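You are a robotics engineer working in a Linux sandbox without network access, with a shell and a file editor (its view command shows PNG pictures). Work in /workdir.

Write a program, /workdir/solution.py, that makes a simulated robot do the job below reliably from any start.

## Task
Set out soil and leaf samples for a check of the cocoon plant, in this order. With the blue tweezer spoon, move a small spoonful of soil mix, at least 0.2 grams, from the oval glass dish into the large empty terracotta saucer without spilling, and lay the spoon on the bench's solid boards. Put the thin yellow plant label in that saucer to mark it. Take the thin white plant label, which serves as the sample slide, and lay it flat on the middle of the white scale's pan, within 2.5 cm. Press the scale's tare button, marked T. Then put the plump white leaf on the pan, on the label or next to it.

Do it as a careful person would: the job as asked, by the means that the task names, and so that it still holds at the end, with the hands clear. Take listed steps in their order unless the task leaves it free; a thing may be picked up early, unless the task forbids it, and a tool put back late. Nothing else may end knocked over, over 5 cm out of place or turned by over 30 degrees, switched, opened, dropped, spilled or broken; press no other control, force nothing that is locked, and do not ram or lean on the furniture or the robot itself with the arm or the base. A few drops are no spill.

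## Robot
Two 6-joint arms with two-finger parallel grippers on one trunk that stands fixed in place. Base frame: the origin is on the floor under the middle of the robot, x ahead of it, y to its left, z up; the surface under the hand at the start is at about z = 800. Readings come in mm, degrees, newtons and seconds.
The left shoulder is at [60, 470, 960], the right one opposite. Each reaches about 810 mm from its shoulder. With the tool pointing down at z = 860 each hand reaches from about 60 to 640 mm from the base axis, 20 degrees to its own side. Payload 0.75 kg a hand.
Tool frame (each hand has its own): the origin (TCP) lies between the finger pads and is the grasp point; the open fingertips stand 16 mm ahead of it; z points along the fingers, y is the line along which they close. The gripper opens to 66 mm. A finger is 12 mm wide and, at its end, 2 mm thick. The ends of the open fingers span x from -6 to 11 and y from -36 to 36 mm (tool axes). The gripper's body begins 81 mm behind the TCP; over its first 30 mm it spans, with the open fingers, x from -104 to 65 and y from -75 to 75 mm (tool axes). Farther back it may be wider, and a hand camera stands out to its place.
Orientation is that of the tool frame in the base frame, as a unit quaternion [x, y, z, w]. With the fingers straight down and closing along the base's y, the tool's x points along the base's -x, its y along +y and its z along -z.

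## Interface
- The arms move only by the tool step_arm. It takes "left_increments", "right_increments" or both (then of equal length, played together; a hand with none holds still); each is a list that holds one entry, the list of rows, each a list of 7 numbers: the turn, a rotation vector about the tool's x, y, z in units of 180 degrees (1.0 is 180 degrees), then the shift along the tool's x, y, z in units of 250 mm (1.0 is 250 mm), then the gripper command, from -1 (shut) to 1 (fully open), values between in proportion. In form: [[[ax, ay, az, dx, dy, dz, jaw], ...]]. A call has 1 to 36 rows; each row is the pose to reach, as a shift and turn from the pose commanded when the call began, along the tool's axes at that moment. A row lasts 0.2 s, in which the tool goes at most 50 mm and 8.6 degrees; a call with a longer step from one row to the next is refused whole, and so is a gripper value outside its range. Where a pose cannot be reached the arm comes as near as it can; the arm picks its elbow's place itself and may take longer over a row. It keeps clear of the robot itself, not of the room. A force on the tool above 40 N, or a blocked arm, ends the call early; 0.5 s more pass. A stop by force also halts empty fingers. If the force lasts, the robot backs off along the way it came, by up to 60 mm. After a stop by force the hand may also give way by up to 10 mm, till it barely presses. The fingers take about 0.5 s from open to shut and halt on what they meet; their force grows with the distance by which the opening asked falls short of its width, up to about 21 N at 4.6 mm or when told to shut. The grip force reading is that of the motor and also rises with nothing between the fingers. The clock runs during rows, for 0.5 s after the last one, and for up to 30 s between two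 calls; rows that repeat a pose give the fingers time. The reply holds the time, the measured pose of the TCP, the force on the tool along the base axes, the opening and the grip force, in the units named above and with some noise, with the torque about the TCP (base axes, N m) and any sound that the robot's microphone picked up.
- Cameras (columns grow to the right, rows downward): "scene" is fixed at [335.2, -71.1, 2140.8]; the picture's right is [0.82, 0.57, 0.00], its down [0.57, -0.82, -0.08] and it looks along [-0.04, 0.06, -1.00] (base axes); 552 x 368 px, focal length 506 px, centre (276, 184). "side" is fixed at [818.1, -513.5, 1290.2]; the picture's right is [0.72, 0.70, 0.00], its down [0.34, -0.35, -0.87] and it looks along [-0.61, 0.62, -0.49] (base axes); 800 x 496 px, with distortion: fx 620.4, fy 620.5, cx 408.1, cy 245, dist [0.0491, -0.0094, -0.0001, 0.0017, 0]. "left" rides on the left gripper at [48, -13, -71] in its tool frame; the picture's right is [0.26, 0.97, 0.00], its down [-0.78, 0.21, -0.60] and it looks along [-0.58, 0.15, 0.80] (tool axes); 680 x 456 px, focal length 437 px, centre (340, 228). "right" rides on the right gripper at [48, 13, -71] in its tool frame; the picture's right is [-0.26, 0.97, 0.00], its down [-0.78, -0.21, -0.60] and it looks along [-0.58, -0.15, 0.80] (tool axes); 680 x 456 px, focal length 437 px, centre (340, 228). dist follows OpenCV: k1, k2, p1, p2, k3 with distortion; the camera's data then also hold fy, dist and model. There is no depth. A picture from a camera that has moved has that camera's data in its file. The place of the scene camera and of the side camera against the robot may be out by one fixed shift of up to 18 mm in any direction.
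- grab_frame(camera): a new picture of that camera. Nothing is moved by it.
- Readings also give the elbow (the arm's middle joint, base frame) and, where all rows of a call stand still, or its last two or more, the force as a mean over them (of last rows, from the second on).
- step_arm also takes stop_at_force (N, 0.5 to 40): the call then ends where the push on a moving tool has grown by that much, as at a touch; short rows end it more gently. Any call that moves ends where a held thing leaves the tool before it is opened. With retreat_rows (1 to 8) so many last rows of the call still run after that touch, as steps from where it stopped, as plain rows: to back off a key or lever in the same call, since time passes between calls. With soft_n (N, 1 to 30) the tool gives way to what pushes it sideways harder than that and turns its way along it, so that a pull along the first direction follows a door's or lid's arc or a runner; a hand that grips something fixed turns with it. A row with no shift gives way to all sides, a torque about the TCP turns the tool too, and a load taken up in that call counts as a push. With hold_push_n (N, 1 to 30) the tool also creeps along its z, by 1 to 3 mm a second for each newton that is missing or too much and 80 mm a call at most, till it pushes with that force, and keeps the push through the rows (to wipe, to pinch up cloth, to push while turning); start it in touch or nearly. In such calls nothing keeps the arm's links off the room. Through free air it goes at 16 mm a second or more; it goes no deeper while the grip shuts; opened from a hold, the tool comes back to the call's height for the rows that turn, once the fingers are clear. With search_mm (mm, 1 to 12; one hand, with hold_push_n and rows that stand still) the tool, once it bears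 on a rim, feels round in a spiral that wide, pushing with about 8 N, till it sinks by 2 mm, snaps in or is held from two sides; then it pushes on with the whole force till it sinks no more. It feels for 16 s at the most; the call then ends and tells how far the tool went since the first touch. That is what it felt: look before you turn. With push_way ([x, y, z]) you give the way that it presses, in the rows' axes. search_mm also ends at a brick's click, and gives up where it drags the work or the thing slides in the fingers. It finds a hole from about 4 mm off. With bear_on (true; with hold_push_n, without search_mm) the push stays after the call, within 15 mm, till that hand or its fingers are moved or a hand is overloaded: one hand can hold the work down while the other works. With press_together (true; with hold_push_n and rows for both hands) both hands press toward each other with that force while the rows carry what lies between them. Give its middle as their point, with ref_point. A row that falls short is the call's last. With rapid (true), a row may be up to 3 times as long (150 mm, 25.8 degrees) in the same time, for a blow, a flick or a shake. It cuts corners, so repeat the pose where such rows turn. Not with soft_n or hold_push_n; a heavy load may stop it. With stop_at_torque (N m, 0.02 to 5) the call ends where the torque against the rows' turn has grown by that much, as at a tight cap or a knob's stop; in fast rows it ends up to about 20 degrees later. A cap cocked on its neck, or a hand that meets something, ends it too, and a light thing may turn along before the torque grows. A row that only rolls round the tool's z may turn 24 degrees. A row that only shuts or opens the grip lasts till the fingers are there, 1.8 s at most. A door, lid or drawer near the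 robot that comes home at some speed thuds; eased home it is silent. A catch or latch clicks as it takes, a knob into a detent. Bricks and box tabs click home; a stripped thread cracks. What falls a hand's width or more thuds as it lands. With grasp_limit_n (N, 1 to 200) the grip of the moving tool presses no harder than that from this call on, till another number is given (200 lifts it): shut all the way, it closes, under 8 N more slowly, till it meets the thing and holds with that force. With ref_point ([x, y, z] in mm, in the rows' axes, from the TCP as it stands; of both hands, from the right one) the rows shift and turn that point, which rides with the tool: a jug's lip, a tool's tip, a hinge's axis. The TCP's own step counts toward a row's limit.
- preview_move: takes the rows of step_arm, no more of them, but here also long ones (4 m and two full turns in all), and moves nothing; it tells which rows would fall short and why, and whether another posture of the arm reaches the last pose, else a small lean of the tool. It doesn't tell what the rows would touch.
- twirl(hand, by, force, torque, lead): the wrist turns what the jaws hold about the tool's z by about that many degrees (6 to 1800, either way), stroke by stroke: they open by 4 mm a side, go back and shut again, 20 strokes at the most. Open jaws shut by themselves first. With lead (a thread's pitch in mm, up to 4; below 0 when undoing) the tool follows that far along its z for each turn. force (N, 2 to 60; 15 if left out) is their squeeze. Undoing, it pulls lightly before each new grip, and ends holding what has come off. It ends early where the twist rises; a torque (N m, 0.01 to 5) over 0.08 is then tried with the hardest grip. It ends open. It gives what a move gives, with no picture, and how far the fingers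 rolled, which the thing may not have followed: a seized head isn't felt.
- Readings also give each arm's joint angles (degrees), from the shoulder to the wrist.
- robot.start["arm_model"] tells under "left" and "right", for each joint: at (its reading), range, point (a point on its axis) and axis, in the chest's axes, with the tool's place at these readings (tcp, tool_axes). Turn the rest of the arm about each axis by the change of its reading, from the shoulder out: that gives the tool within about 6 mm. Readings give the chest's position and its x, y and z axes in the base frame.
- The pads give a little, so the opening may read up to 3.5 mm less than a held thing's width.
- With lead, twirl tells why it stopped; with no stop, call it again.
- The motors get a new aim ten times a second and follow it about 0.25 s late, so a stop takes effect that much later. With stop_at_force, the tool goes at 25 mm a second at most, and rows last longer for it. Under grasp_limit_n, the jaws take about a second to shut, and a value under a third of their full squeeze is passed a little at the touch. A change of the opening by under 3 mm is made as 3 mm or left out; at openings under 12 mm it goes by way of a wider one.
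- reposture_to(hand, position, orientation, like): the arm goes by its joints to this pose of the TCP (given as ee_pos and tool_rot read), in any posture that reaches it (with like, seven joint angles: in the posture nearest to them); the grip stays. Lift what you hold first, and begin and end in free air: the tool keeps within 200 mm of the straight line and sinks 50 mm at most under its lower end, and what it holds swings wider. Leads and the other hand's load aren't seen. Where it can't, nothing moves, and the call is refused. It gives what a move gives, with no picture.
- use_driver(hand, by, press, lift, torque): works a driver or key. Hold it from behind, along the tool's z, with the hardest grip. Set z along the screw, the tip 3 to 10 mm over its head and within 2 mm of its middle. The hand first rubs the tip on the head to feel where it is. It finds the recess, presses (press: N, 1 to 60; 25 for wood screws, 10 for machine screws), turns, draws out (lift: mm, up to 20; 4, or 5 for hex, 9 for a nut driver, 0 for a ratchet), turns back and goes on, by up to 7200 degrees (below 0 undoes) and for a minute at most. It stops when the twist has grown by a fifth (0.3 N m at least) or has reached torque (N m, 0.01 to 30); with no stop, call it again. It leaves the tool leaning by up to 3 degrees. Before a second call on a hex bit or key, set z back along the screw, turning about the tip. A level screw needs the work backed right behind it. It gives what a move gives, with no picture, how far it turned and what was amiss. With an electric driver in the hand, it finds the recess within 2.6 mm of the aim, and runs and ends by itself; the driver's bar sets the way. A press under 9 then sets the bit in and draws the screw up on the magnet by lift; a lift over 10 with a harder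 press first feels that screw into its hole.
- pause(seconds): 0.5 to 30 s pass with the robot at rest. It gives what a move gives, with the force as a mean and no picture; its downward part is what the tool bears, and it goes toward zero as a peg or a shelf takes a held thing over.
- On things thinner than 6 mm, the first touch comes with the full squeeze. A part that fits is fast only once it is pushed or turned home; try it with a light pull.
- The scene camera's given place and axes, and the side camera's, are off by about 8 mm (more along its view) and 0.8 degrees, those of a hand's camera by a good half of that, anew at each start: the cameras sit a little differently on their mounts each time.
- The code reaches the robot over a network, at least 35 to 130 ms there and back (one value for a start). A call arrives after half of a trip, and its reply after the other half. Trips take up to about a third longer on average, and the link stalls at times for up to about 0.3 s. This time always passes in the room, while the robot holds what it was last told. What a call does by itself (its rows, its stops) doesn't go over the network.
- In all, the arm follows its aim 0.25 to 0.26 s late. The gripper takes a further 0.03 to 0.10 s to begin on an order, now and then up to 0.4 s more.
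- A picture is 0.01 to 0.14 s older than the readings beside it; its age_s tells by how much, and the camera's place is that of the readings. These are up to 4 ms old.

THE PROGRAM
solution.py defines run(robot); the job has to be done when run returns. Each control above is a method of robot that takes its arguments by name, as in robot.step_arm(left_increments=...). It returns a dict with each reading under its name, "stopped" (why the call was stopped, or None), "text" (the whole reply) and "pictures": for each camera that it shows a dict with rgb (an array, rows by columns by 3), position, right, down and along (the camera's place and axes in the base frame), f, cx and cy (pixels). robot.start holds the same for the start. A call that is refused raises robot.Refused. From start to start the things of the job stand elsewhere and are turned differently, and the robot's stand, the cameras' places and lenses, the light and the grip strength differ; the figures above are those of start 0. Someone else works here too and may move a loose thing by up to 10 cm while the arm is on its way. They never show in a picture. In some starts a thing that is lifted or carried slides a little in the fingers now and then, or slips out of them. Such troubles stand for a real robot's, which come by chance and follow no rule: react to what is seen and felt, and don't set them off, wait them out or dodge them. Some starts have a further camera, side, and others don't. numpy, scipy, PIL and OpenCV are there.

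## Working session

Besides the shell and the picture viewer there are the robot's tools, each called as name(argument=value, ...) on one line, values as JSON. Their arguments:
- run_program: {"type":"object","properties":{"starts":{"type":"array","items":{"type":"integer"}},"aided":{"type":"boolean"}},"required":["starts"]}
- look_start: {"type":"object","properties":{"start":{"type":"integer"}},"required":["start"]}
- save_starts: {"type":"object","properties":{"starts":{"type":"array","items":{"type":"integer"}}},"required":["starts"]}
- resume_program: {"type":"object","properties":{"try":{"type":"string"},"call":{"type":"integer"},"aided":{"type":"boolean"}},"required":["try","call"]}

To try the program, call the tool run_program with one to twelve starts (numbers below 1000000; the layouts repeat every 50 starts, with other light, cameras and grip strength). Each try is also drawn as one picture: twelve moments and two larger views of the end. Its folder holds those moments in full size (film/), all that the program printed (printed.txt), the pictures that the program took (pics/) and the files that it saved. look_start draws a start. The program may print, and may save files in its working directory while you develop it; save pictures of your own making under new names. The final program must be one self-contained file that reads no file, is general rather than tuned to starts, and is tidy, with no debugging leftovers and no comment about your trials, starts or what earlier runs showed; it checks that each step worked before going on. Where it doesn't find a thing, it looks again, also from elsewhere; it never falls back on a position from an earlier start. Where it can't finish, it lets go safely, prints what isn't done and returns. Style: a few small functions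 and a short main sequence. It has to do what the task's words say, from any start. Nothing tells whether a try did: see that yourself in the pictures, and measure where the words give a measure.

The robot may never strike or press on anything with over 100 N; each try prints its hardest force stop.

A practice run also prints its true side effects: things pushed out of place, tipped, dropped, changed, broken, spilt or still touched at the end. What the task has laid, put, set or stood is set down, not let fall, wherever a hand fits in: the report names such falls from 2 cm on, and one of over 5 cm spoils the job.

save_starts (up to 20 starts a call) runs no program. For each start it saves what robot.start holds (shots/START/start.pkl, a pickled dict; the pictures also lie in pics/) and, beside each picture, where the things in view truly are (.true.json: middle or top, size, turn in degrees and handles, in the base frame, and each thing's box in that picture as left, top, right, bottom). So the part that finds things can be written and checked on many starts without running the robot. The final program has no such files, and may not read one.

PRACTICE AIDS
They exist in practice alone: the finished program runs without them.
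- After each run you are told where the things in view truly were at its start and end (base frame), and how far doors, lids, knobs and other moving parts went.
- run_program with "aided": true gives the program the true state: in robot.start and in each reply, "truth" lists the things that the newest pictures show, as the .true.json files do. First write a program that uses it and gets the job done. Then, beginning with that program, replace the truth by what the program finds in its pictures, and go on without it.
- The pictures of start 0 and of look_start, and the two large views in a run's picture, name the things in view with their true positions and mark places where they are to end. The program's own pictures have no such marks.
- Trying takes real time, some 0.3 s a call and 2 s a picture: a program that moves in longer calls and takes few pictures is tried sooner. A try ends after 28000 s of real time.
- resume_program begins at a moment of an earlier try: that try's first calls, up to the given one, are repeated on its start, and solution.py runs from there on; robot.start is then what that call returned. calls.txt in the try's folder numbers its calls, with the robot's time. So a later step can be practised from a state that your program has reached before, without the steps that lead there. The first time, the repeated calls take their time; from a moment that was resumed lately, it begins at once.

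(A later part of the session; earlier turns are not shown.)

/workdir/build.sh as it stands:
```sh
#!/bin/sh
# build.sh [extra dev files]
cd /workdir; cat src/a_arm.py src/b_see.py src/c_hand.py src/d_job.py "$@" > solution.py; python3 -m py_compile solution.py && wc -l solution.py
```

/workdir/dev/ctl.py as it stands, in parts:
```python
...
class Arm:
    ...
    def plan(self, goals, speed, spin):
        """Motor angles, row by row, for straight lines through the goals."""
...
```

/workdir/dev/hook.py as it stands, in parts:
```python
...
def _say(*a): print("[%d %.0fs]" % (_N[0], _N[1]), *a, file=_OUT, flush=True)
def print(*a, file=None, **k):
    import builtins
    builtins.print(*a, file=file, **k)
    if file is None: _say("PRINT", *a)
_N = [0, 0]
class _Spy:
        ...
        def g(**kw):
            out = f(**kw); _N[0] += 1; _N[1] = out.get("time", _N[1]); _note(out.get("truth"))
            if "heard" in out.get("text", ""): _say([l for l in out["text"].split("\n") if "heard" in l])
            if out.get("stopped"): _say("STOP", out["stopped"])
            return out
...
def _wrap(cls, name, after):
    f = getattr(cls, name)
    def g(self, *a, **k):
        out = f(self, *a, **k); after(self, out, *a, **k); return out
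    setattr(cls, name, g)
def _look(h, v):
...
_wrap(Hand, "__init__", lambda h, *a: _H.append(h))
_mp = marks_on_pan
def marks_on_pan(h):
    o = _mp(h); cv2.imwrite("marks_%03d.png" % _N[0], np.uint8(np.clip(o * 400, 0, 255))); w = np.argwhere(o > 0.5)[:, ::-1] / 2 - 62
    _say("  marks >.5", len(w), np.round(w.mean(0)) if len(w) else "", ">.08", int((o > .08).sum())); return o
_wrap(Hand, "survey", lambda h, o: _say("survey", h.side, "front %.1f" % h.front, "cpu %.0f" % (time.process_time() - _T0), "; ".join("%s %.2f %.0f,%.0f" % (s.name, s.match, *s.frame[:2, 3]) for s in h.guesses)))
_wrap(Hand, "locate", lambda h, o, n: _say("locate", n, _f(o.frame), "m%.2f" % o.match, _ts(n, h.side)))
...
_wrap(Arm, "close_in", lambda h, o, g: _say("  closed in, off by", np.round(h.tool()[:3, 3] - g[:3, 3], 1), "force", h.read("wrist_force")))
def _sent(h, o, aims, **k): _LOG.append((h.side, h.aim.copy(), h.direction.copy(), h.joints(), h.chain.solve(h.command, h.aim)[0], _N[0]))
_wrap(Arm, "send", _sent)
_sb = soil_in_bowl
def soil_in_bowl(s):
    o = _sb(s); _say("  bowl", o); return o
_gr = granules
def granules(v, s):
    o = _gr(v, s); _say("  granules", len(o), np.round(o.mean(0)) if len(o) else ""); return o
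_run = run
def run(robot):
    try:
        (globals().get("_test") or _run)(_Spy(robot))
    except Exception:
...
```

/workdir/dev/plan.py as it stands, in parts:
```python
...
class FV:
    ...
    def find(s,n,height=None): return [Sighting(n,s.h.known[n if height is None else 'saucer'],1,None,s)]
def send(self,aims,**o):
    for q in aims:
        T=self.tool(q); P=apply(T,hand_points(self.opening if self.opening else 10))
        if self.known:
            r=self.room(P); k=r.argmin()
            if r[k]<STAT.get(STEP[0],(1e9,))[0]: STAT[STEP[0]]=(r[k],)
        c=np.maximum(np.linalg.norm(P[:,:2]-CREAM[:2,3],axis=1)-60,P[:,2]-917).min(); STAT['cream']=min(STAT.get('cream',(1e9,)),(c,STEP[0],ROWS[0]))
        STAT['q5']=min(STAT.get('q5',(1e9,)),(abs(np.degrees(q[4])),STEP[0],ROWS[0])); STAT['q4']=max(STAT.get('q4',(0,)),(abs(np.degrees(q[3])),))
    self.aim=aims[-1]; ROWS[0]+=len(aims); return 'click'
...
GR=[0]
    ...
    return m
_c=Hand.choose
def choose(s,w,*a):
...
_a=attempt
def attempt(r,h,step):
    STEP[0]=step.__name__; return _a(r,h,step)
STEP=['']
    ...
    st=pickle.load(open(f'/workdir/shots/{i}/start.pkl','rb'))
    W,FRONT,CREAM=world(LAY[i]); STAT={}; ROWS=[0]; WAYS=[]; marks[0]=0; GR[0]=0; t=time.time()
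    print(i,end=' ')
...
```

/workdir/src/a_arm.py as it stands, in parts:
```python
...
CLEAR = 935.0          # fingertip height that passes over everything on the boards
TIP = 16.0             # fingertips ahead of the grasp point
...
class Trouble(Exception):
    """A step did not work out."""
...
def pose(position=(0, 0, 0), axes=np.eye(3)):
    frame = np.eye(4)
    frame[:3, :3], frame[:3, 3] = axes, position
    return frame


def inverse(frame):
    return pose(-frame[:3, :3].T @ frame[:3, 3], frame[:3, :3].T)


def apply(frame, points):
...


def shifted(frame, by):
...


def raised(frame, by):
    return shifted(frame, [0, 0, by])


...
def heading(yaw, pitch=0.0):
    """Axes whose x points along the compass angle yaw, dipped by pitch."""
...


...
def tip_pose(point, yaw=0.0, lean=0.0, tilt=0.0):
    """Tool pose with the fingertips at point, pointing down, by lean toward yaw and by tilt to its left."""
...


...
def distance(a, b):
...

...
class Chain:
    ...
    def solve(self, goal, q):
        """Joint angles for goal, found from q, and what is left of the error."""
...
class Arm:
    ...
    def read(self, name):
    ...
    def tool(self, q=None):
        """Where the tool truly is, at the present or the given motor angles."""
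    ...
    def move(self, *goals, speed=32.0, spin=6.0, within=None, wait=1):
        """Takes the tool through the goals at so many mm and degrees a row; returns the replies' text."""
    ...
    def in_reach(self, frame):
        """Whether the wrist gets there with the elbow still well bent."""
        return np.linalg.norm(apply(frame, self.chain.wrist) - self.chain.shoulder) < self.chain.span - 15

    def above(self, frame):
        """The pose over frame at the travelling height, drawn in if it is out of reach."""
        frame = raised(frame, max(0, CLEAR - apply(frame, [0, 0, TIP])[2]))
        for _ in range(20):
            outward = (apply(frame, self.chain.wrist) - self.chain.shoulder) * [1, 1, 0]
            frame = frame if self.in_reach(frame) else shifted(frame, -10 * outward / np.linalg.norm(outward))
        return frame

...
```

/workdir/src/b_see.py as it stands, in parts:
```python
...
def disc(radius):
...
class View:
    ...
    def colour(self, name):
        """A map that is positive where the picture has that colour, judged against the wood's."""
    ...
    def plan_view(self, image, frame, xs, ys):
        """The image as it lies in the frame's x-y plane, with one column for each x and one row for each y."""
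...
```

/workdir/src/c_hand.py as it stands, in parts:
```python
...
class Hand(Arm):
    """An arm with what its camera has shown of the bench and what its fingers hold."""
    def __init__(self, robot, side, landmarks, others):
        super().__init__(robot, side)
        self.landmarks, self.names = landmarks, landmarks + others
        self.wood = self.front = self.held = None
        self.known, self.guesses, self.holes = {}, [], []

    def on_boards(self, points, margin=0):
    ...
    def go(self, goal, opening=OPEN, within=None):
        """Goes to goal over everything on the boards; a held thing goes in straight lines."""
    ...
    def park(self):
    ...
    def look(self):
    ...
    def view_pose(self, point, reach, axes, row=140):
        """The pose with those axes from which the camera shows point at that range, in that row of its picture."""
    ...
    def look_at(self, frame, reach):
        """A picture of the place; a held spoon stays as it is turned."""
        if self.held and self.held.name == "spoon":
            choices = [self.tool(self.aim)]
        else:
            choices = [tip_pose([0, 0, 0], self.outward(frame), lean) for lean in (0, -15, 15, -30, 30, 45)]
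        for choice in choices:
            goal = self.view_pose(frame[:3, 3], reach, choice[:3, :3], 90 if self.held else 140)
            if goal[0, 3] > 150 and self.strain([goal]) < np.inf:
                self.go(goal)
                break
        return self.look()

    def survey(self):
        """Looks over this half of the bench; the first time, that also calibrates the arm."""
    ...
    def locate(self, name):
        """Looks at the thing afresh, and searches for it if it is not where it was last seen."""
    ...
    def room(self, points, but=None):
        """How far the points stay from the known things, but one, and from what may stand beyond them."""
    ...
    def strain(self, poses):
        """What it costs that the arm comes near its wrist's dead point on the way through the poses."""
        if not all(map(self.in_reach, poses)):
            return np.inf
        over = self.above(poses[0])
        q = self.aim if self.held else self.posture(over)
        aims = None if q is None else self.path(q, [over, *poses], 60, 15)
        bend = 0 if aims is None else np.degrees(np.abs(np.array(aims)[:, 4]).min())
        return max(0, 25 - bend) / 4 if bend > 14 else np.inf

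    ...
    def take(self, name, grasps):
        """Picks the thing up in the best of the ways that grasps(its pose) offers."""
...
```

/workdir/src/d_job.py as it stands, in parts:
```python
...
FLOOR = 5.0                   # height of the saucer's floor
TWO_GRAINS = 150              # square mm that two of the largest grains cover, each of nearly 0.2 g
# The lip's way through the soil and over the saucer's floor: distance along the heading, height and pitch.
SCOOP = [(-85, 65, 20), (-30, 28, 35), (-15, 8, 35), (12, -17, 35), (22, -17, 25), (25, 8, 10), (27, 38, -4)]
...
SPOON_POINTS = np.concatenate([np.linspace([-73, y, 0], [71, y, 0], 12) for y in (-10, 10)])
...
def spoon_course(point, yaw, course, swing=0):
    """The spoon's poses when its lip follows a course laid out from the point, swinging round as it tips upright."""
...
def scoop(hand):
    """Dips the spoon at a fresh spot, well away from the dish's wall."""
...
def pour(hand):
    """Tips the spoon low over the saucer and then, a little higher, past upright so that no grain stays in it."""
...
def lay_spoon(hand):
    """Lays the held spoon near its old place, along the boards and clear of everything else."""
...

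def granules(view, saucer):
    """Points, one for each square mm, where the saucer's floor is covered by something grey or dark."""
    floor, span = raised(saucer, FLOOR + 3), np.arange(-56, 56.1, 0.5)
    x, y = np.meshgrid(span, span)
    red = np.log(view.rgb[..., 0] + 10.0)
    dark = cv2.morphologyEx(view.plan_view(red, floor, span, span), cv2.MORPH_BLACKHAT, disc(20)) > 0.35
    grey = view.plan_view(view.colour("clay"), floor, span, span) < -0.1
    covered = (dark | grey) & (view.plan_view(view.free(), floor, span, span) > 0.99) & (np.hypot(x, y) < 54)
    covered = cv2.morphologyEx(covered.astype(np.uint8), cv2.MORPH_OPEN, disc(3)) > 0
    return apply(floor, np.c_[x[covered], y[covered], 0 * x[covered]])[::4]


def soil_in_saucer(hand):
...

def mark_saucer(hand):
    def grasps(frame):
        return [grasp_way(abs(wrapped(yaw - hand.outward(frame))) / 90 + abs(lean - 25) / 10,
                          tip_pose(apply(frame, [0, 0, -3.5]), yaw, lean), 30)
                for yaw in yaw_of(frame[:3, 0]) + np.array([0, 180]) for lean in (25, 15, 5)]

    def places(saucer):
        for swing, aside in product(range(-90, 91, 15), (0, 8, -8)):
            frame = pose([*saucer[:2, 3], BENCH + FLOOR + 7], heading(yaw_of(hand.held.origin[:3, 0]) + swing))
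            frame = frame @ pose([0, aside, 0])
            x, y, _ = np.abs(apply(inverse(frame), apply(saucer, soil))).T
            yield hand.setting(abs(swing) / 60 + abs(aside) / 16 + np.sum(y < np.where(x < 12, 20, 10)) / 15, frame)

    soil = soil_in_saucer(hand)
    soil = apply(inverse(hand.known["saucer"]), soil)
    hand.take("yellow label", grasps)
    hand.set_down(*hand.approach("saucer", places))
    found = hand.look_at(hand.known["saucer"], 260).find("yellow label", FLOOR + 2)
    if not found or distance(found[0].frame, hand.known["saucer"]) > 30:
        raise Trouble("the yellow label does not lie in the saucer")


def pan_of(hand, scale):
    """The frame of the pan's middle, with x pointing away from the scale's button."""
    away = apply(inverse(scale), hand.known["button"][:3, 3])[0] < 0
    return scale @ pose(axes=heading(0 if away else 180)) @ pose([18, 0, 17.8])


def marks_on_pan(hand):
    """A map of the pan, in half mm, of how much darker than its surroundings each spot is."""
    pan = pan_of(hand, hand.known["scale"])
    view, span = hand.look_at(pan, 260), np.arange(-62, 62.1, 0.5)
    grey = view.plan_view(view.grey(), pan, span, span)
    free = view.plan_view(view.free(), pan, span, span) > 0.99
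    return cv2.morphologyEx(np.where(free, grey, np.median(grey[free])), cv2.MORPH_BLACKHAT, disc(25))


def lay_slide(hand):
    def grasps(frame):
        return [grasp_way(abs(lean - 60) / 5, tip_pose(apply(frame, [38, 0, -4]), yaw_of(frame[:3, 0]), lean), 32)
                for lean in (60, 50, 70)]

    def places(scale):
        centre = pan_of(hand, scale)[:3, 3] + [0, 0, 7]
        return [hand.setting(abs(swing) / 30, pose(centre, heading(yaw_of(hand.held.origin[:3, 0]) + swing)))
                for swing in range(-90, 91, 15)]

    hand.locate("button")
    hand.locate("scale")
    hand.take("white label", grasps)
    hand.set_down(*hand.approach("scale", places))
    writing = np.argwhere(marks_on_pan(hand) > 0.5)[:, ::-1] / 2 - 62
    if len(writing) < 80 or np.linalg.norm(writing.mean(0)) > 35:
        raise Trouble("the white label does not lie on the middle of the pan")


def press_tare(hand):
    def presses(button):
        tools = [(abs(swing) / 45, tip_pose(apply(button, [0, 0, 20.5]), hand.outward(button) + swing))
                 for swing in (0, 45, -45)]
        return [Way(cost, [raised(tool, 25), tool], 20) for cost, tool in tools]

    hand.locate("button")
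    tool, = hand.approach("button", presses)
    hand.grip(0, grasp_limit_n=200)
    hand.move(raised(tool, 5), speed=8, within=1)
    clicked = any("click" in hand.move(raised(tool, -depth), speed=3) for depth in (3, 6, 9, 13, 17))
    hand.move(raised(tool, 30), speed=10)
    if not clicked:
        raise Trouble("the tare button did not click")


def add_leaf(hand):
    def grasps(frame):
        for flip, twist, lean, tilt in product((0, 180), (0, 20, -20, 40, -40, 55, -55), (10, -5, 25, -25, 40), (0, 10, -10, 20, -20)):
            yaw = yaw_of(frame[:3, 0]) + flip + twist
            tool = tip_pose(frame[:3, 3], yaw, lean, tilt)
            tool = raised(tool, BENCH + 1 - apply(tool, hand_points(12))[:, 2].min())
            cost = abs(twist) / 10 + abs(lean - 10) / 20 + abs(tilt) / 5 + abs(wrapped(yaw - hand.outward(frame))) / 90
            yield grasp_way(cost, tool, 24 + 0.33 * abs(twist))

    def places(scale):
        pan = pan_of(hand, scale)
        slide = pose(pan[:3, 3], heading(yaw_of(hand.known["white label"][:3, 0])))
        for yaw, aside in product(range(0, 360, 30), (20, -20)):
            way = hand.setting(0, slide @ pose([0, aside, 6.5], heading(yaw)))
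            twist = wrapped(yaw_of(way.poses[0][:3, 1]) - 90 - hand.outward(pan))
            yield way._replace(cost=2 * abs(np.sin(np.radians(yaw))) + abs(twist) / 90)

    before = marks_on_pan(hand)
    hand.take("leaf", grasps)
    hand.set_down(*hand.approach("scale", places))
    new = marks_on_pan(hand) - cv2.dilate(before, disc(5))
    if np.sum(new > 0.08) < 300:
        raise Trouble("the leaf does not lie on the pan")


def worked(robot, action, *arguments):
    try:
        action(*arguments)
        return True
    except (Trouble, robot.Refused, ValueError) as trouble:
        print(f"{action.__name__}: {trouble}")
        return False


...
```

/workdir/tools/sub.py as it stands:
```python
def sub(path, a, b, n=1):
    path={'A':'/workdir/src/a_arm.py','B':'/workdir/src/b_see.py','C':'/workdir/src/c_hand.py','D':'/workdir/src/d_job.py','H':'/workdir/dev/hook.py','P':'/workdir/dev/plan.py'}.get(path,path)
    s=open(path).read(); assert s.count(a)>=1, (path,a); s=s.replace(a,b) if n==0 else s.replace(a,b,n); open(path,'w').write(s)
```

View /workdir/runs/025_start13/film.png

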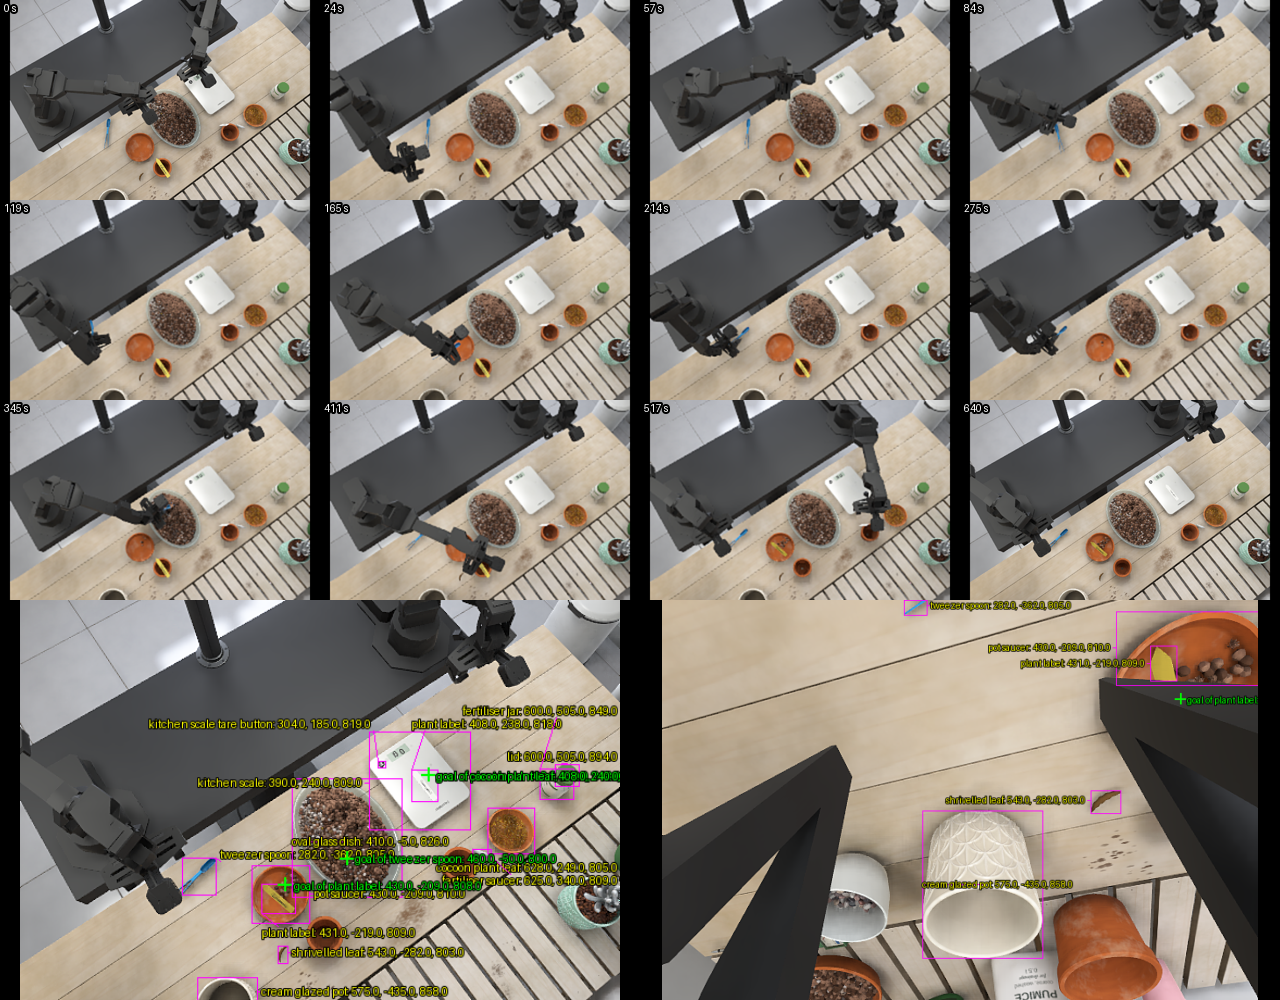

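```bash
cd /workdir && python3 - <<'E'
import glob,cv2,numpy as np
rows=[]
fs=[]
for r in ['024_start0','024_start16','025_start13','025_start7','025_start36','025_start58','025_start5','025_start30']:
    f=sorted(glob.glob(f'runs/{r}/marks_*.png')); fs+= [f[0],f[-1]]
ims=[cv2.imread(f,0) for f in fs]
for f,m in zip(fs,ims): print(f,[int((m>t*400).sum()) for t in (.08,.12,.16,.2,.3,.5)])
cv2.imwrite('view/m1.png',np.vstack([np.hstack(ims[0::2][:6]),np.hstack(ims[1::2][:6]),np.hstack(ims[12:]+[ims[0]*0]*2)]))
E
```

```text
runs/024_start0/marks_146.png [1438, 722, 668, 627, 530, 315]
runs/024_start0/marks_188.png [5112, 3466, 2741, 2174, 1156, 320]
runs/024_start16/marks_201.png [1075, 721, 648, 609, 513, 280]
runs/024_start16/marks_283.png [4312, 3122, 2456, 1915, 932, 307]
runs/025_start13/marks_230.png [936, 723, 651, 580, 416, 93]
runs/025_start13/marks_266.png [977, 724, 649, 586, 421, 89]
runs/025_start7/marks_144.png [1237, 729, 663, 602, 459, 201]
runs/025_start7/marks_182.png [5225, 3638, 2840, 2183, 1073, 208]
runs/025_start36/marks_187.png [1410, 731, 652, 599, 473, 200]
runs/025_start36/marks_224.png [4808, 3150, 2411, 1914, 1007, 232]
runs/025_start58/marks_175.png [1558, 780, 705, 645, 561, 423]
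runs/025_start58/marks_214.png [5122, 3593, 2766, 2173, 1311, 680]
runs/025_start5/marks_181.png [943, 725, 648, 601, 468, 193]
runs/025_start5/marks_221.png [4353, 3243, 2535, 1902, 1169, 548]
runs/025_start30/marks_187.png [975, 725, 662, 576, 354, 37]
runs/025_start30/marks_187.png [975, 725, 662, 576, 354, 37]
```

View /workdir/view/m1.png

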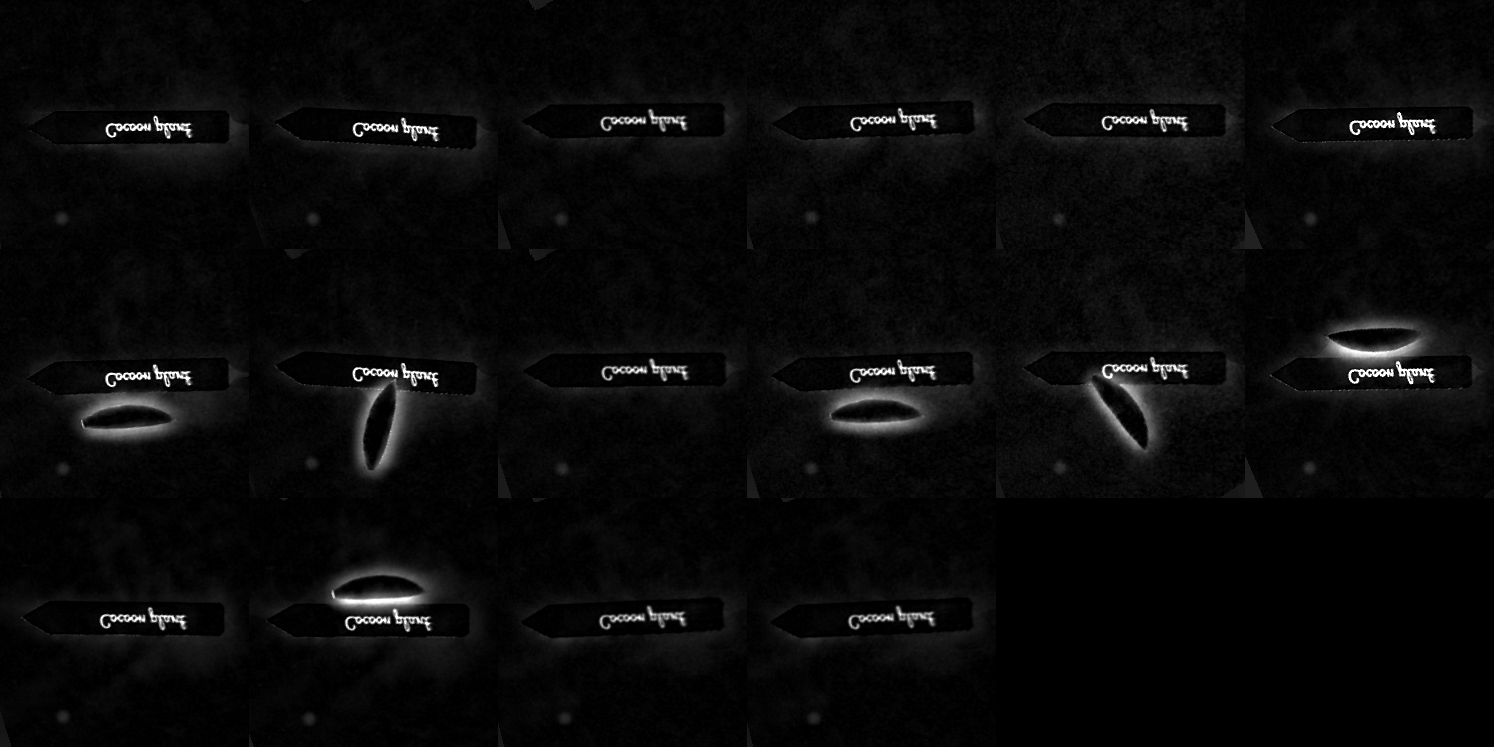

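```bash
cd /workdir && cp -r src old/src_0450 && cat > /tmp/e.py <<'E'
exec(open('/workdir/tools/sub.py').read())
sub('A','''        """Whether the wrist gets there with the elbow still well bent."""
        return np.linalg.norm(apply(frame, self.chain.wrist) - self.chain.shoulder) < self.chain.span - 15''',
'''        """Whether the wrist gets there with the elbow well bent; a stretched arm takes its friction for a push."""
        return np.linalg.norm(apply(frame, self.chain.wrist) - self.chain.shoulder) < self.chain.span - 30''')
sub('A','''        """The pose over frame at the travelling height, drawn in if it is out of reach."""
        frame = raised(frame, max(0, CLEAR - apply(frame, [0, 0, TIP])[2]))
        for _ in range(20):
            outward = (apply(frame, self.chain.wrist) - self.chain.shoulder) * [1, 1, 0]
            frame = frame if self.in_reach(frame) else shifted(frame, -10 * outward / np.linalg.norm(outward))
        return frame''','''        """The pose over frame at the travelling height, drawn in if it would stretch the arm."""
        frame = raised(frame, max(0, CLEAR - apply(frame, [0, 0, TIP])[2]))
        outward = apply(frame, self.chain.wrist) - self.chain.shoulder
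        level = np.hypot(*outward[:2])
        excess = level - np.sqrt(max(0, (self.chain.span - 50) ** 2 - outward[2] ** 2))
        return shifted(frame, outward * [1, 1, 0] * -max(0, excess) / level)''')
sub('C','''        """What it costs that the arm comes near its wrist's dead point on the way through the poses."""''',
'''        """What it costs that the elbow or the wrist comes near straight on the way through the poses."""''')
sub('C','''        bend = 0 if aims is None else np.degrees(np.abs(np.array(aims)[:, 4]).min())
        return max(0, 25 - bend) / 4 if bend > 14 else np.inf''','''        elbow, wrist = (0, 0) if aims is None else np.degrees(np.abs(aims).min(0))[[2, 4]]
        return max(0, 55 - elbow) / 3 + max(0, 25 - wrist) / 4 if wrist > 14 else np.inf''')
sub('C','''        for choice in choices:
            goal = self.view_pose(frame[:3, 3], reach, choice[:3, :3], 90 if self.held else 140)
            if goal[0, 3] > 150 and self.strain([goal]) < np.inf:
                self.go(goal)
                break
        return self.look()''','''        goals = [self.view_pose(frame[:3, 3], reach, choice[:3, :3], 90 if self.held else 140) for choice in choices]
        costs = [k + self.strain([goal]) if goal[0, 3] > 150 else np.inf for k, goal in enumerate(goals)]
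        if min(costs) < np.inf:
            self.go(goals[np.argmin(costs)])
        return self.look()''')
sub('C','''        self.wood = self.front = self.held = None
        self.known, self.guesses, self.holes = {}, [], []''','''        self.wood = self.front = self.held = None
        self.known, self.guesses = {}, []
        self.holes, self.rearward, self.clicked = [], None, False     # spots dug; the way from button to pan; tare''')
s=open('/workdir/src/d_job.py').read()
a=s.index('def granules(view'); b=s.index('def mark_saucer')
s=s[:a]+'''def granules(hand):
    """Points in the saucer's frame, one for each square mm, where something grey or dark covers its floor."""
    seen, span = hand.locate("saucer"), np.arange(-56, 56.1, 0.5)
    view, floor = seen.view, raised(seen.frame, FLOOR + 3)
    x, y = np.meshgrid(span, span)
    red = np.log(view.rgb[..., 0] + 10.0)
    dark = cv2.morphologyEx(view.plan_view(red, floor, span, span), cv2.MORPH_BLACKHAT, disc(20)) > 0.35
    grey = view.plan_view(view.colour("clay"), floor, span, span) < -0.1
    covered = (dark | grey) & (view.plan_view(view.free(), floor, span, span) > 0.99) & (np.hypot(x, y) < 54)
    covered = cv2.morphologyEx(covered.astype(np.uint8), cv2.MORPH_OPEN, disc(3)) > 0
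    return np.c_[x[covered], y[covered], 0 * x[covered]][::4]


def take_spoon(hand):
    """Takes the spoon, and turns it on the boards first if the hand cannot lean enough the way it lies."""
    hand.take("spoon", spoon_grasps)
    if hand.held.tool[0, 2] < np.sin(np.radians(33)):
        lay_spoon(hand)
        hand.take("spoon", spoon_grasps)


def enough_soil(hand):
    return len(granules(hand)) > TWO_GRAINS


def move_soil(hand):
    hand.locate("soil")
    take_spoon(hand)
    scoop(hand)
    pour(hand)
    lay_spoon(hand)


def spoon_put_away(hand):
    """Whether the spoon lies free on the boards, with nothing but blue to be seen in its bowl."""
    spoon = hand.locate("spoon").frame
    bowl, points, span = spoon @ pose([49, 0, 5]), apply(spoon, SPOON_POINTS), np.arange(-15, 16.0)
    view = hand.look_at(bowl, 200)
    foreign = view.plan_view((view.colour("blue") < -0.25) & view.free(), bowl, span, span[12:-12])
    return foreign.sum() < 12 and hand.on_boards(points).all() and hand.room(points).min() > 0


def put_spoon_away(hand):
    take_spoon(hand)
    pour(hand)
    lay_spoon(hand)


def saucer_marked(hand):
    saucer = hand.locate("saucer")
    return any(distance(seen.frame, saucer.frame) < 35 for seen in saucer.view.find("yellow label", FLOOR + 3))


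'''+s[b:]
open('/workdir/src/d_job.py','w').write(s)
sub('D','for lean in (25, 15, 5)]','for lean in (25, 15, 5, 35, 45)]')
sub('D','''    soil = soil_in_saucer(hand)
    soil = apply(inverse(hand.known["saucer"]), soil)
''','''    soil = granules(hand) @ hand.known["saucer"][:3, :3].T
''')
sub('D','apply(saucer, soil))).T','saucer[:3, 3] + soil)).T')
sub('D','''    found = hand.look_at(hand.known["saucer"], 260).find("yellow label", FLOOR + 2)
    if not found or distance(found[0].frame, hand.known["saucer"]) > 30:
        raise Trouble("the yellow label does not lie in the saucer")
''','')
s=open('/workdir/src/d_job.py').read()
a=s.index('def pan_of'); b=s.index('def lay_slide')
s=s[:a]+'''def pan_of(hand, scale):
    """The frame of the pan's middle, with x pointing away from the scale's button."""
    return scale @ pose(axes=heading(0 if scale[:3, 0] @ hand.rearward > 0 else 180)) @ pose([18, 0, 17.8])


def marks_on_pan(hand):
    """Points on the pan, one for each square mm, that are darker than their surroundings: writing and shadows."""
    button, scale = hand.locate("button").frame, hand.locate("scale").frame
    hand.rearward = scale[:3, 3] - button[:3, 3]
    pan, span = pan_of(hand, scale), np.arange(-62, 62.1, 0.5)
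    view = hand.look_at(pan, 260)
    grey = view.plan_view(view.grey(), pan, span, span)
    free = view.plan_view(view.free(), pan, span, span) > 0.99
    depth = cv2.morphologyEx(np.where(free, grey, np.median(grey[free])), cv2.MORPH_BLACKHAT, disc(25))
    return span[np.argwhere(depth > 0.18)[::4, ::-1]]


def slide_laid(hand):
    marks = marks_on_pan(hand)
    return len(marks) > WRITING / 2 and np.linalg.norm(marks.mean(0)) < 30


'''+s[b:]
open('/workdir/src/d_job.py','w').write(s)
sub('D','''    hand.locate("button")
    hand.locate("scale")
    hand.take("white label"''','''    hand.take("white label"''')
sub('D','''    writing = np.argwhere(marks_on_pan(hand) > 0.5)[:, ::-1] / 2 - 62
    if len(writing) < 80 or np.linalg.norm(writing.mean(0)) > 35:
        raise Trouble("the white label does not lie on the middle of the pan")
''','''

def tared(hand):
    return hand.clicked
''')
sub('D','    clicked = any(','    hand.clicked = any(')
sub('D','''    if not clicked:
        raise Trouble("the tare button did not click")
''','''

def leaf_added(hand):
    return len(marks_on_pan(hand)) > 2 * WRITING
''')
sub('D','''    before = marks_on_pan(hand)
''','')
sub('D','''    new = marks_on_pan(hand) - cv2.dilate(before, disc(5))
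    if np.sum(new > 0.08) < 300:
        raise Trouble("the leaf does not lie on the pan")
''','')
sub('D','(10, -5, 25, -25, 40)','(10, -5, 25, -25, 40, 52)')
sub('D','''# The lip's way''','''WRITING = 155                 # square mm that the writing on a label covers
# The lip's way''')
s=open('/workdir/src/d_job.py').read()
a=s.index('def worked')
s=s[:a]+'''def safely(action, hand):
    """What the action gives; after trouble, the hand lets go of what it holds and moves clear."""
    try:
        return action(hand)
    except (Trouble, hand.robot.Refused, ValueError) as trouble:
        print(f"{action.__name__}: {trouble}")
        return action is not Hand.recover and safely(Hand.recover, hand) and None


def attempt(hand, is_done, step):
    """Does a step, a few times if need be, till it is seen to be done."""
    for _ in range(6):
        if hand.front is None:
            safely(Hand.survey, hand)
        elif safely(is_done, hand):
            return True
        else:
            safely(step, hand)
    return hand.front is not None and safely(is_done, hand)


def run(robot):
    right = Hand(robot, "right", ["saucer", "pot"], ["soil", "spoon", "yellow label"])
    left = Hand(robot, "left", ["scale", "button", "small saucer"], ["pot", "soil", "white label", "leaf"])
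    steps = [(right, enough_soil, move_soil, "soil into the saucer"),
             (right, spoon_put_away, put_spoon_away, "empty spoon onto the boards"),
             (right, saucer_marked, mark_saucer, "yellow label into the saucer"),
             (left, slide_laid, lay_slide, "white label onto the pan"),
             (left, tared, press_tare, "tare"),
             (left, leaf_added, add_leaf, "leaf onto the pan")]
    working = left
    while steps:
        hand, is_done, step, _ = steps[0]
        if hand is not working:
            safely(Hand.park, working)
            working = hand
        if not attempt(hand, is_done, step):
            break
        steps.pop(0)
    safely(Hand.park, working)
    print("Not done: " + ", ".join(words for *_, words in steps) if steps else "All done.")
'''
open('/workdir/src/d_job.py','w').write(s)
# hook
s=open('/workdir/dev/hook.py').read()
a=s.index('_mp = marks_on_pan'); b=s.index('_wrap(Hand, "survey"')
s=s[:a]+'''_mp = marks_on_pan
def marks_on_pan(h):
    o = _mp(h); _say("  marks", len(o), np.round(o.mean(0)) if len(o) else ""); return o
'''+s[b:]
a=s.index('_sb = soil_in_bowl'); b=s.index('_run = run')
s=s[:a]+'''_gr = granules
def granules(h):
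    o = _gr(h); _say("  granules", len(o)); return o
_sf = safely
def safely(a, h):
    o = _sf(a, h); _say("==", a.__name__, o); return o
'''+s[b:]
s=s.replace("h.chain.solve(h.command, h.aim)[0], _N[0]))","h.chain.solve(h.command, h.aim)[0], _N[0], h.read('wrist_force')))")
s=s.replace('''def g(self, *a, **k):
        out = f(self, *a, **k); after(self, out, *a, **k); return out''','''def g(self, *a, **k):
        out = f(self, *a, **k); after(self, out, *a, **k); return out
    g.__name__ = name''')
open('/workdir/dev/hook.py','w').write(s)
s=open('/workdir/dev/plan.py').read()
a=s.index('GR=[0]'); b=s.index('_c=Hand.choose')
s=s[:a]+'''GR=[0]; marks=[0]; DONE={}
def granules(h): h.locate('saucer'); return np.random.rand(200,3)*8+[0,25,0]
def fake(name,look):
    def f(h):
        look(h); DONE[name]=DONE.get(name,0)+1; return DONE[name]>1 or name=='spoon_put_away'
    f.__name__=name; globals()[name]=f
def pan(h):
    h.rearward=h.locate('scale').frame[:3,3]-h.locate('button').frame[:3,3]; h.look_at(pan_of(h,h.known['scale']),260)
fake('enough_soil',granules); fake('spoon_put_away',lambda h:h.look_at(h.locate('spoon').frame@pose([49,0,5]),200)); fake('saucer_marked',granules); fake('slide_laid',pan); fake('leaf_added',pan)
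'''+s[b:]
s=s.replace('''def attempt(r,h,step):
    STEP[0]=step.__name__; return _a(r,h,step)''','''def attempt(h,d,step):
    STEP[0]=step.__name__; return _a(h,d,step)''').replace("marks[0]=0; GR[0]=0;","DONE.clear();")
s=s.replace("STAT['q4']=max(STAT.get('q4',(0,)),(abs(np.degrees(q[3])),))","STAT['q3']=min(STAT.get('q3',(1e9,)),(np.degrees(q[2]),STEP[0],ROWS[0]))")
open('/workdir/dev/plan.py','w').write(s)
E
python3 /tmp/e.py && ./build.sh dev/hook.py && python3 dev/plan.py 16 13 25 0
```

```text
1247 solution.py
16 All done.
    cream 75('move_soil', 386) q5 28('add_leaf', 1279) q3 49('add_leaf', 1221) soil -9 away 118 saucer -14 slide 0 tare -1 leaf -1 | ways 0.0 6.0 0.7 0.0 0.3 0.8 0.0 1.0 0.0 22.2 1.4 | rows 1359 6s
13 All done.
    cream 64('move_soil', 68) q5 26('move_soil', 302) q3 53('add_leaf', 1235) soil -9 away 102 saucer -14 slide 0 tare -1 leaf 0 | ways 0.0 6.0 0.7 0.0 0.3 0.8 0.0 0.0 0.0 8.8 1.0 | rows 1393 6s
25 move_soil: the right arm has no way to get there
All done.
    cream 96('move_soil', 74) q5 28('lay_slide', 757) q3 50('mark_saucer', 375) soil 30 away 84 saucer -14 slide 0 tare -1 leaf 1 | ways 0.0 1.3 1.1 0.0 0.0 0.0 1.7 0.3 | rows 1132 6s
0 All done.
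    cream 62('move_soil', 63) q5 25('move_soil', 235) q3 55('move_soil', 272) soil -9 away 94 saucer -14 slide 0 tare -1 leaf 1 | ways 0.1 8.7 0.7 0.0 0.4 0.8 0.0 0.0 0.0 1.4 0.3 | rows 1352 7s
```

```bash
cd /workdir && cat > dev/x6.py <<'E'
_V = {
 "cur":  [(-30, 28, 35), (-15, 8, 35), (12, -17, 35), (22, -17, 25), (25, 8, 10), (27, 38, -4)],
 "deep": [(-30, 28, 35), (-15, 8, 35), (20, -24, 35), (30, -22, 25), (33, -6, 13), (35, 15, 4), (35, 38, -4)],
 "flat": [(-35, 28, 22), (-25, 6, 22), (15, -17, 22), (35, -17, 20), (38, 3, 9), (38, 38, -4)],
 "long": [(-45, 28, 22), (-40, 6, 22), (-10, -12, 22), (35, -12, 18), (40, 3, 9), (40, 38, -4)],
}
def _test(robot):
    h = Hand(robot, "right", ["saucer", "pot"], ["soil", "spoon", "yellow label"])
    L = Hand(robot, "left", [], []); L.park(); h.survey(); h.locate("soil"); take_spoon(h)
    soil = h.known["soil"][:3, 3]
    L.go(L.view_pose(soil + [0, -15, 60], 330, tip_pose([0, 0, 0], -90, 45)[:3, :3], 120))
    ims = []
    names = list(_V) * 2
    for k, name in enumerate(names):
        p = soil + [-75 + 30 * (k % 4), (-25, 30)[k // 4], 0]
        ps = [s @ h.held.tool for s in spoon_course(p, 75, [(-60, 65, 20)] + _V[name])]
        try:
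            h.go(ps[0], within=2); h.move(*ps[1:], speed=6, spin=3, wait=3)
            h.move(spoon_course(soil, 75, [(0, 60, -4)])[0] @ h.held.tool, speed=15)
            im = robot.grab_frame(camera="left")["pictures"]["left"]["rgb"][20:220, 240:440, ::-1].copy()
            h.look()
            im = cv2.resize(im, None, fx=2, fy=2, interpolation=cv2.INTER_CUBIC); cv2.putText(im, name, (5, 25), 0, 1, (0, 255, 255), 2); ims.append(im)
            h.move(*[s @ h.held.tool for s in spoon_course(soil + [70, -20, 0], 75, [(0, 60, -4), (0, 25, 60), (0, 30, 90), (0, 70, 30)], 30)], speed=12, spin=6)
        except Trouble as e:
            print(name, e)
    ims += [ims[0] * 0] * 8
    cv2.imwrite("bowls.png", np.vstack([np.hstack(ims[:4]), np.hstack(ims[4:8])]))
E
./build.sh dev/hook.py dev/x6.py
```

```text
1274 solution.py
```

run_program(starts=[13,5], aided=true)

```text
start 13: the program ran to its end; ended at 227 s after 102 calls; force stops 0; side effects: spilled 6 ml or g; blue spoon is still touched; label doesn't lie flat; something was spilt; picture: runs/026_start13/film.png
truly, at the start (base frame, mm): tweezer spoon middle [286.0, -300.0, 805.0], turned 143.0 degrees; oval glass dish middle [410.0, -5.0, 826.0], turned 0.0 degrees; pot saucer middle [430.0, -210.0, 810.0], turned -90.0 degrees; potting bench top [460.0, -50.0, 800.0], turned -90.0 degrees; plant label middle [570.0, -180.0, 861.0], turned 0.0 degrees; plant label middle [576.0, 170.0, 848.0], turned 0.0 degrees; kitchen scale pan top [408.0, 240.0, 818.0], turned -90.0 degrees; kitchen scale tare button middle [304.0, 185.0, 819.0], slid to -0.0 (shut 0.0, open 2.0); cocoon plant leaf middle [628.0, 249.0, 805.0], turned 35.0 degrees; kitchen scale middle [390.0, 240.0, 809.0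], turned -90.0 degrees; sprung prong of the tweezer spoon middle [304.0, -322.0, 805.0], turned to -0.0 degrees (shut 0.0, open 15.0); little terracotta pot middle [570.0, -180.0, 830.0], turned -90.0 degrees; little terracotta pot middle [620.0, 170.0, 830.0], turned -90.0 degrees; shrivelled leaf middle [543.0, -282.0, 803.0], turned -55.0 degrees; fertiliser saucer middle [625.0, 340.0, 809.0], turned -90.0 degrees; cream glazed pot middle [575.0, -435.0, 858.0], turned -90.0 degrees
truly, at the end (base frame, mm): tweezer spoon middle [385.0, -87.0, 892.0], turned 75.0 degrees; oval glass dish middle [410.0, -5.0, 826.0], turned 0.0 degrees; pot saucer middle [430.0, -210.0, 810.0], turned -90.0 degrees; potting bench top [460.0, -50.0, 800.0], turned -90.0 degrees; plant label middle [570.0, -180.0, 861.0], turned 0.0 degrees; plant label middle [576.0, 170.0, 848.0], turned 0.0 degrees; kitchen scale pan top [408.0, 240.0, 818.0], turned -90.0 degrees; kitchen scale tare button middle [304.0, 185.0, 819.0], slid to -0.0 (shut 0.0, open 2.0); cocoon plant leaf middle [628.0, 249.0, 805.0], turned 35.0 degrees; sprung prong of the tweezer spoon middle [371.0, -112.0, 891.0], turned to -0.0 degrees (shut 0.0, open 15.0); kitchen scale middle [390.0, 240.0, 809.0], turned -90.0 degrees; little terracotta pot middle [570.0, -180.0, 830.0], turned -90.0 degrees; shrivelled leaf middle [543.0, -282.0, 803.0], turned -55.0 degrees; little terracotta pot middle [620.0, 170.0, 830.0], turned -90.0 degrees; fertiliser saucer middle [625.0, 340.0, 809.0], turned -90.0 degrees; lid middle [600.0, 505.0, 894.0], turned -90.0 degrees
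truly, parts that move: kitchen scale tare button slides from 0 (shut) to 2 (open) mm: -0 at the start, -0 to -0 on the way, -0 at the end; sprung prong of the tweezer spoon turns from 0 (shut) to 15 (open) degrees: -0 at the start, -0 to -0 on the way, -0 at the end; tool drawer slides from 0 (shut) to 320 (open) mm: 0 at the start, 0 to 0 on the way, 0 at the end
cur the right hand cannot reach [471. -84. 954.]
deep the right hand cannot reach [471. -84. 954.]
flat the right hand cannot reach [471. -84. 954.]
long the right hand cannot reach [471. -84. 954.]
cur the right hand cannot reach [471. -84. 954.]
deep the right hand cannot reach [471. -84. 954.]
flat the right hand cannot reach [471. -84. 954.]
long the right hand cannot reach [471. -84. 954.]

start 5: the program ran to its end; ended at 239 s after 104 calls; force stops 0; side effects: spilled 4 ml or g; blue spoon is still touched; label doesn't lie flat; something was spilt; picture: runs/026_start5/film.png
truly, at the start (base frame, mm): tweezer spoon middle [275.0, -238.0, 805.0], turned 162.0 degrees; oval glass dish middle [410.0, -5.0, 826.0], turned 0.0 degrees; pot saucer middle [430.0, -210.0, 810.0], turned -90.0 degrees; potting bench top [460.0, -50.0, 800.0], turned -90.0 degrees; plant label middle [570.0, -180.0, 861.0], turned 0.0 degrees; plant label middle [576.0, 170.0, 848.0], turned 0.0 degrees; kitchen scale pan top [408.0, 240.0, 818.0], turned -90.0 degrees; kitchen scale tare button middle [304.0, 185.0, 819.0], slid to -0.0 (shut 0.0, open 2.0); cocoon plant leaf middle [608.0, 242.0, 805.0], turned 6.0 degrees; kitchen scale middle [390.0, 240.0, 809.0], turned -90.0 degrees; sprung prong of the tweezer spoon middle [300.0, -253.0, 805.0], turned to -0.0 degrees (shut 0.0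, open 15.0); little terracotta pot middle [570.0, -180.0, 830.0], turned -90.0 degrees; little terracotta pot middle [620.0, 170.0, 830.0], turned -90.0 degrees; shrivelled leaf middle [543.0, -282.0, 803.0], turned -55.0 degrees; fertiliser saucer middle [625.0, 340.0, 809.0], turned -90.0 degrees; lid middle [600.0, 505.0, 894.0], turned -90.0 degrees
truly, at the end (base frame, mm): tweezer spoon middle [387.0, -88.0, 889.0], turned 75.0 degrees; oval glass dish middle [410.0, -5.0, 826.0], turned 0.0 degrees; pot saucer middle [430.0, -210.0, 810.0], turned -90.0 degrees; potting bench top [460.0, -50.0, 800.0], turned -90.0 degrees; plant label middle [570.0, -180.0, 861.0], turned 0.0 degrees; plant label middle [576.0, 170.0, 848.0], turned 0.0 degrees; kitchen scale pan top [408.0, 240.0, 818.0], turned -90.0 degrees; kitchen scale tare button middle [304.0, 185.0, 819.0], slid to -0.0 (shut 0.0, open 2.0); cocoon plant leaf middle [608.0, 242.0, 805.0], turned 6.0 degrees; sprung prong of the tweezer spoon middle [373.0, -113.0, 888.0], turned to -0.0 degrees (shut 0.0, open 15.0); kitchen scale middle [390.0, 240.0, 809.0], turned -90.0 degrees; little terracotta pot middle [570.0, -180.0, 830.0], turned -90.0 degrees; shrivelled leaf middle [543.0, -282.0, 803.0], turned -55.0 degrees; little terracotta pot middle [620.0, 170.0, 830.0], turned -90.0 degrees; fertiliser saucer middle [625.0, 340.0, 809.0], turned -90.0 degrees; lid middle [600.0, 505.0, 894.0], turned -90.0 degrees
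truly, parts that move: kitchen scale tare button slides from 0 (shut) to 2 (open) mm: -0 at the start, -0 to -0 on the way, -0 at the end; sprung prong of the tweezer spoon turns from 0 (shut) to 15 (open) degrees: -0 at the start, -0 to -0 on the way, -0 at the end; tool drawer slides from 0 (shut) to 320 (open) mm: 0 at the start, 0 to 0 on the way, 0 at the end
cur the right hand cannot reach [474. -83. 954.]
deep the right hand cannot reach [474. -83. 954.]
flat the right hand cannot reach [474. -83. 954.]
long the right hand cannot reach [474. -83. 954.]
cur the right hand cannot reach [474. -83. 954.]
deep the right hand cannot reach [474. -83. 954.]
flat the right hand cannot reach [474. -83. 954.]
long the right hand cannot reach [474. -83. 954.]
```

```bash
cd /workdir && sed -i 's/soil + \[70, -20, 0\], 75, \[(0, 60, -4), (0, 25, 60), (0, 30, 90), (0, 70, 30)\], 30)/soil + [-75, -25, 0], 80, [(0, 60, -4), (0, 25, 60), (0, 30, 95), (0, 70, 30)], 45)/; s/\[-75 + 30 \* (k % 4), (-25, 30)\[k \/\/ 4\], 0\]/[-40 + 28 * (k % 4), (-25, 30)[k \/\/ 4], 0]/' dev/x6.py && ./build.sh dev/hook.py dev/x6.py
```

```text
1274 solution.py
```

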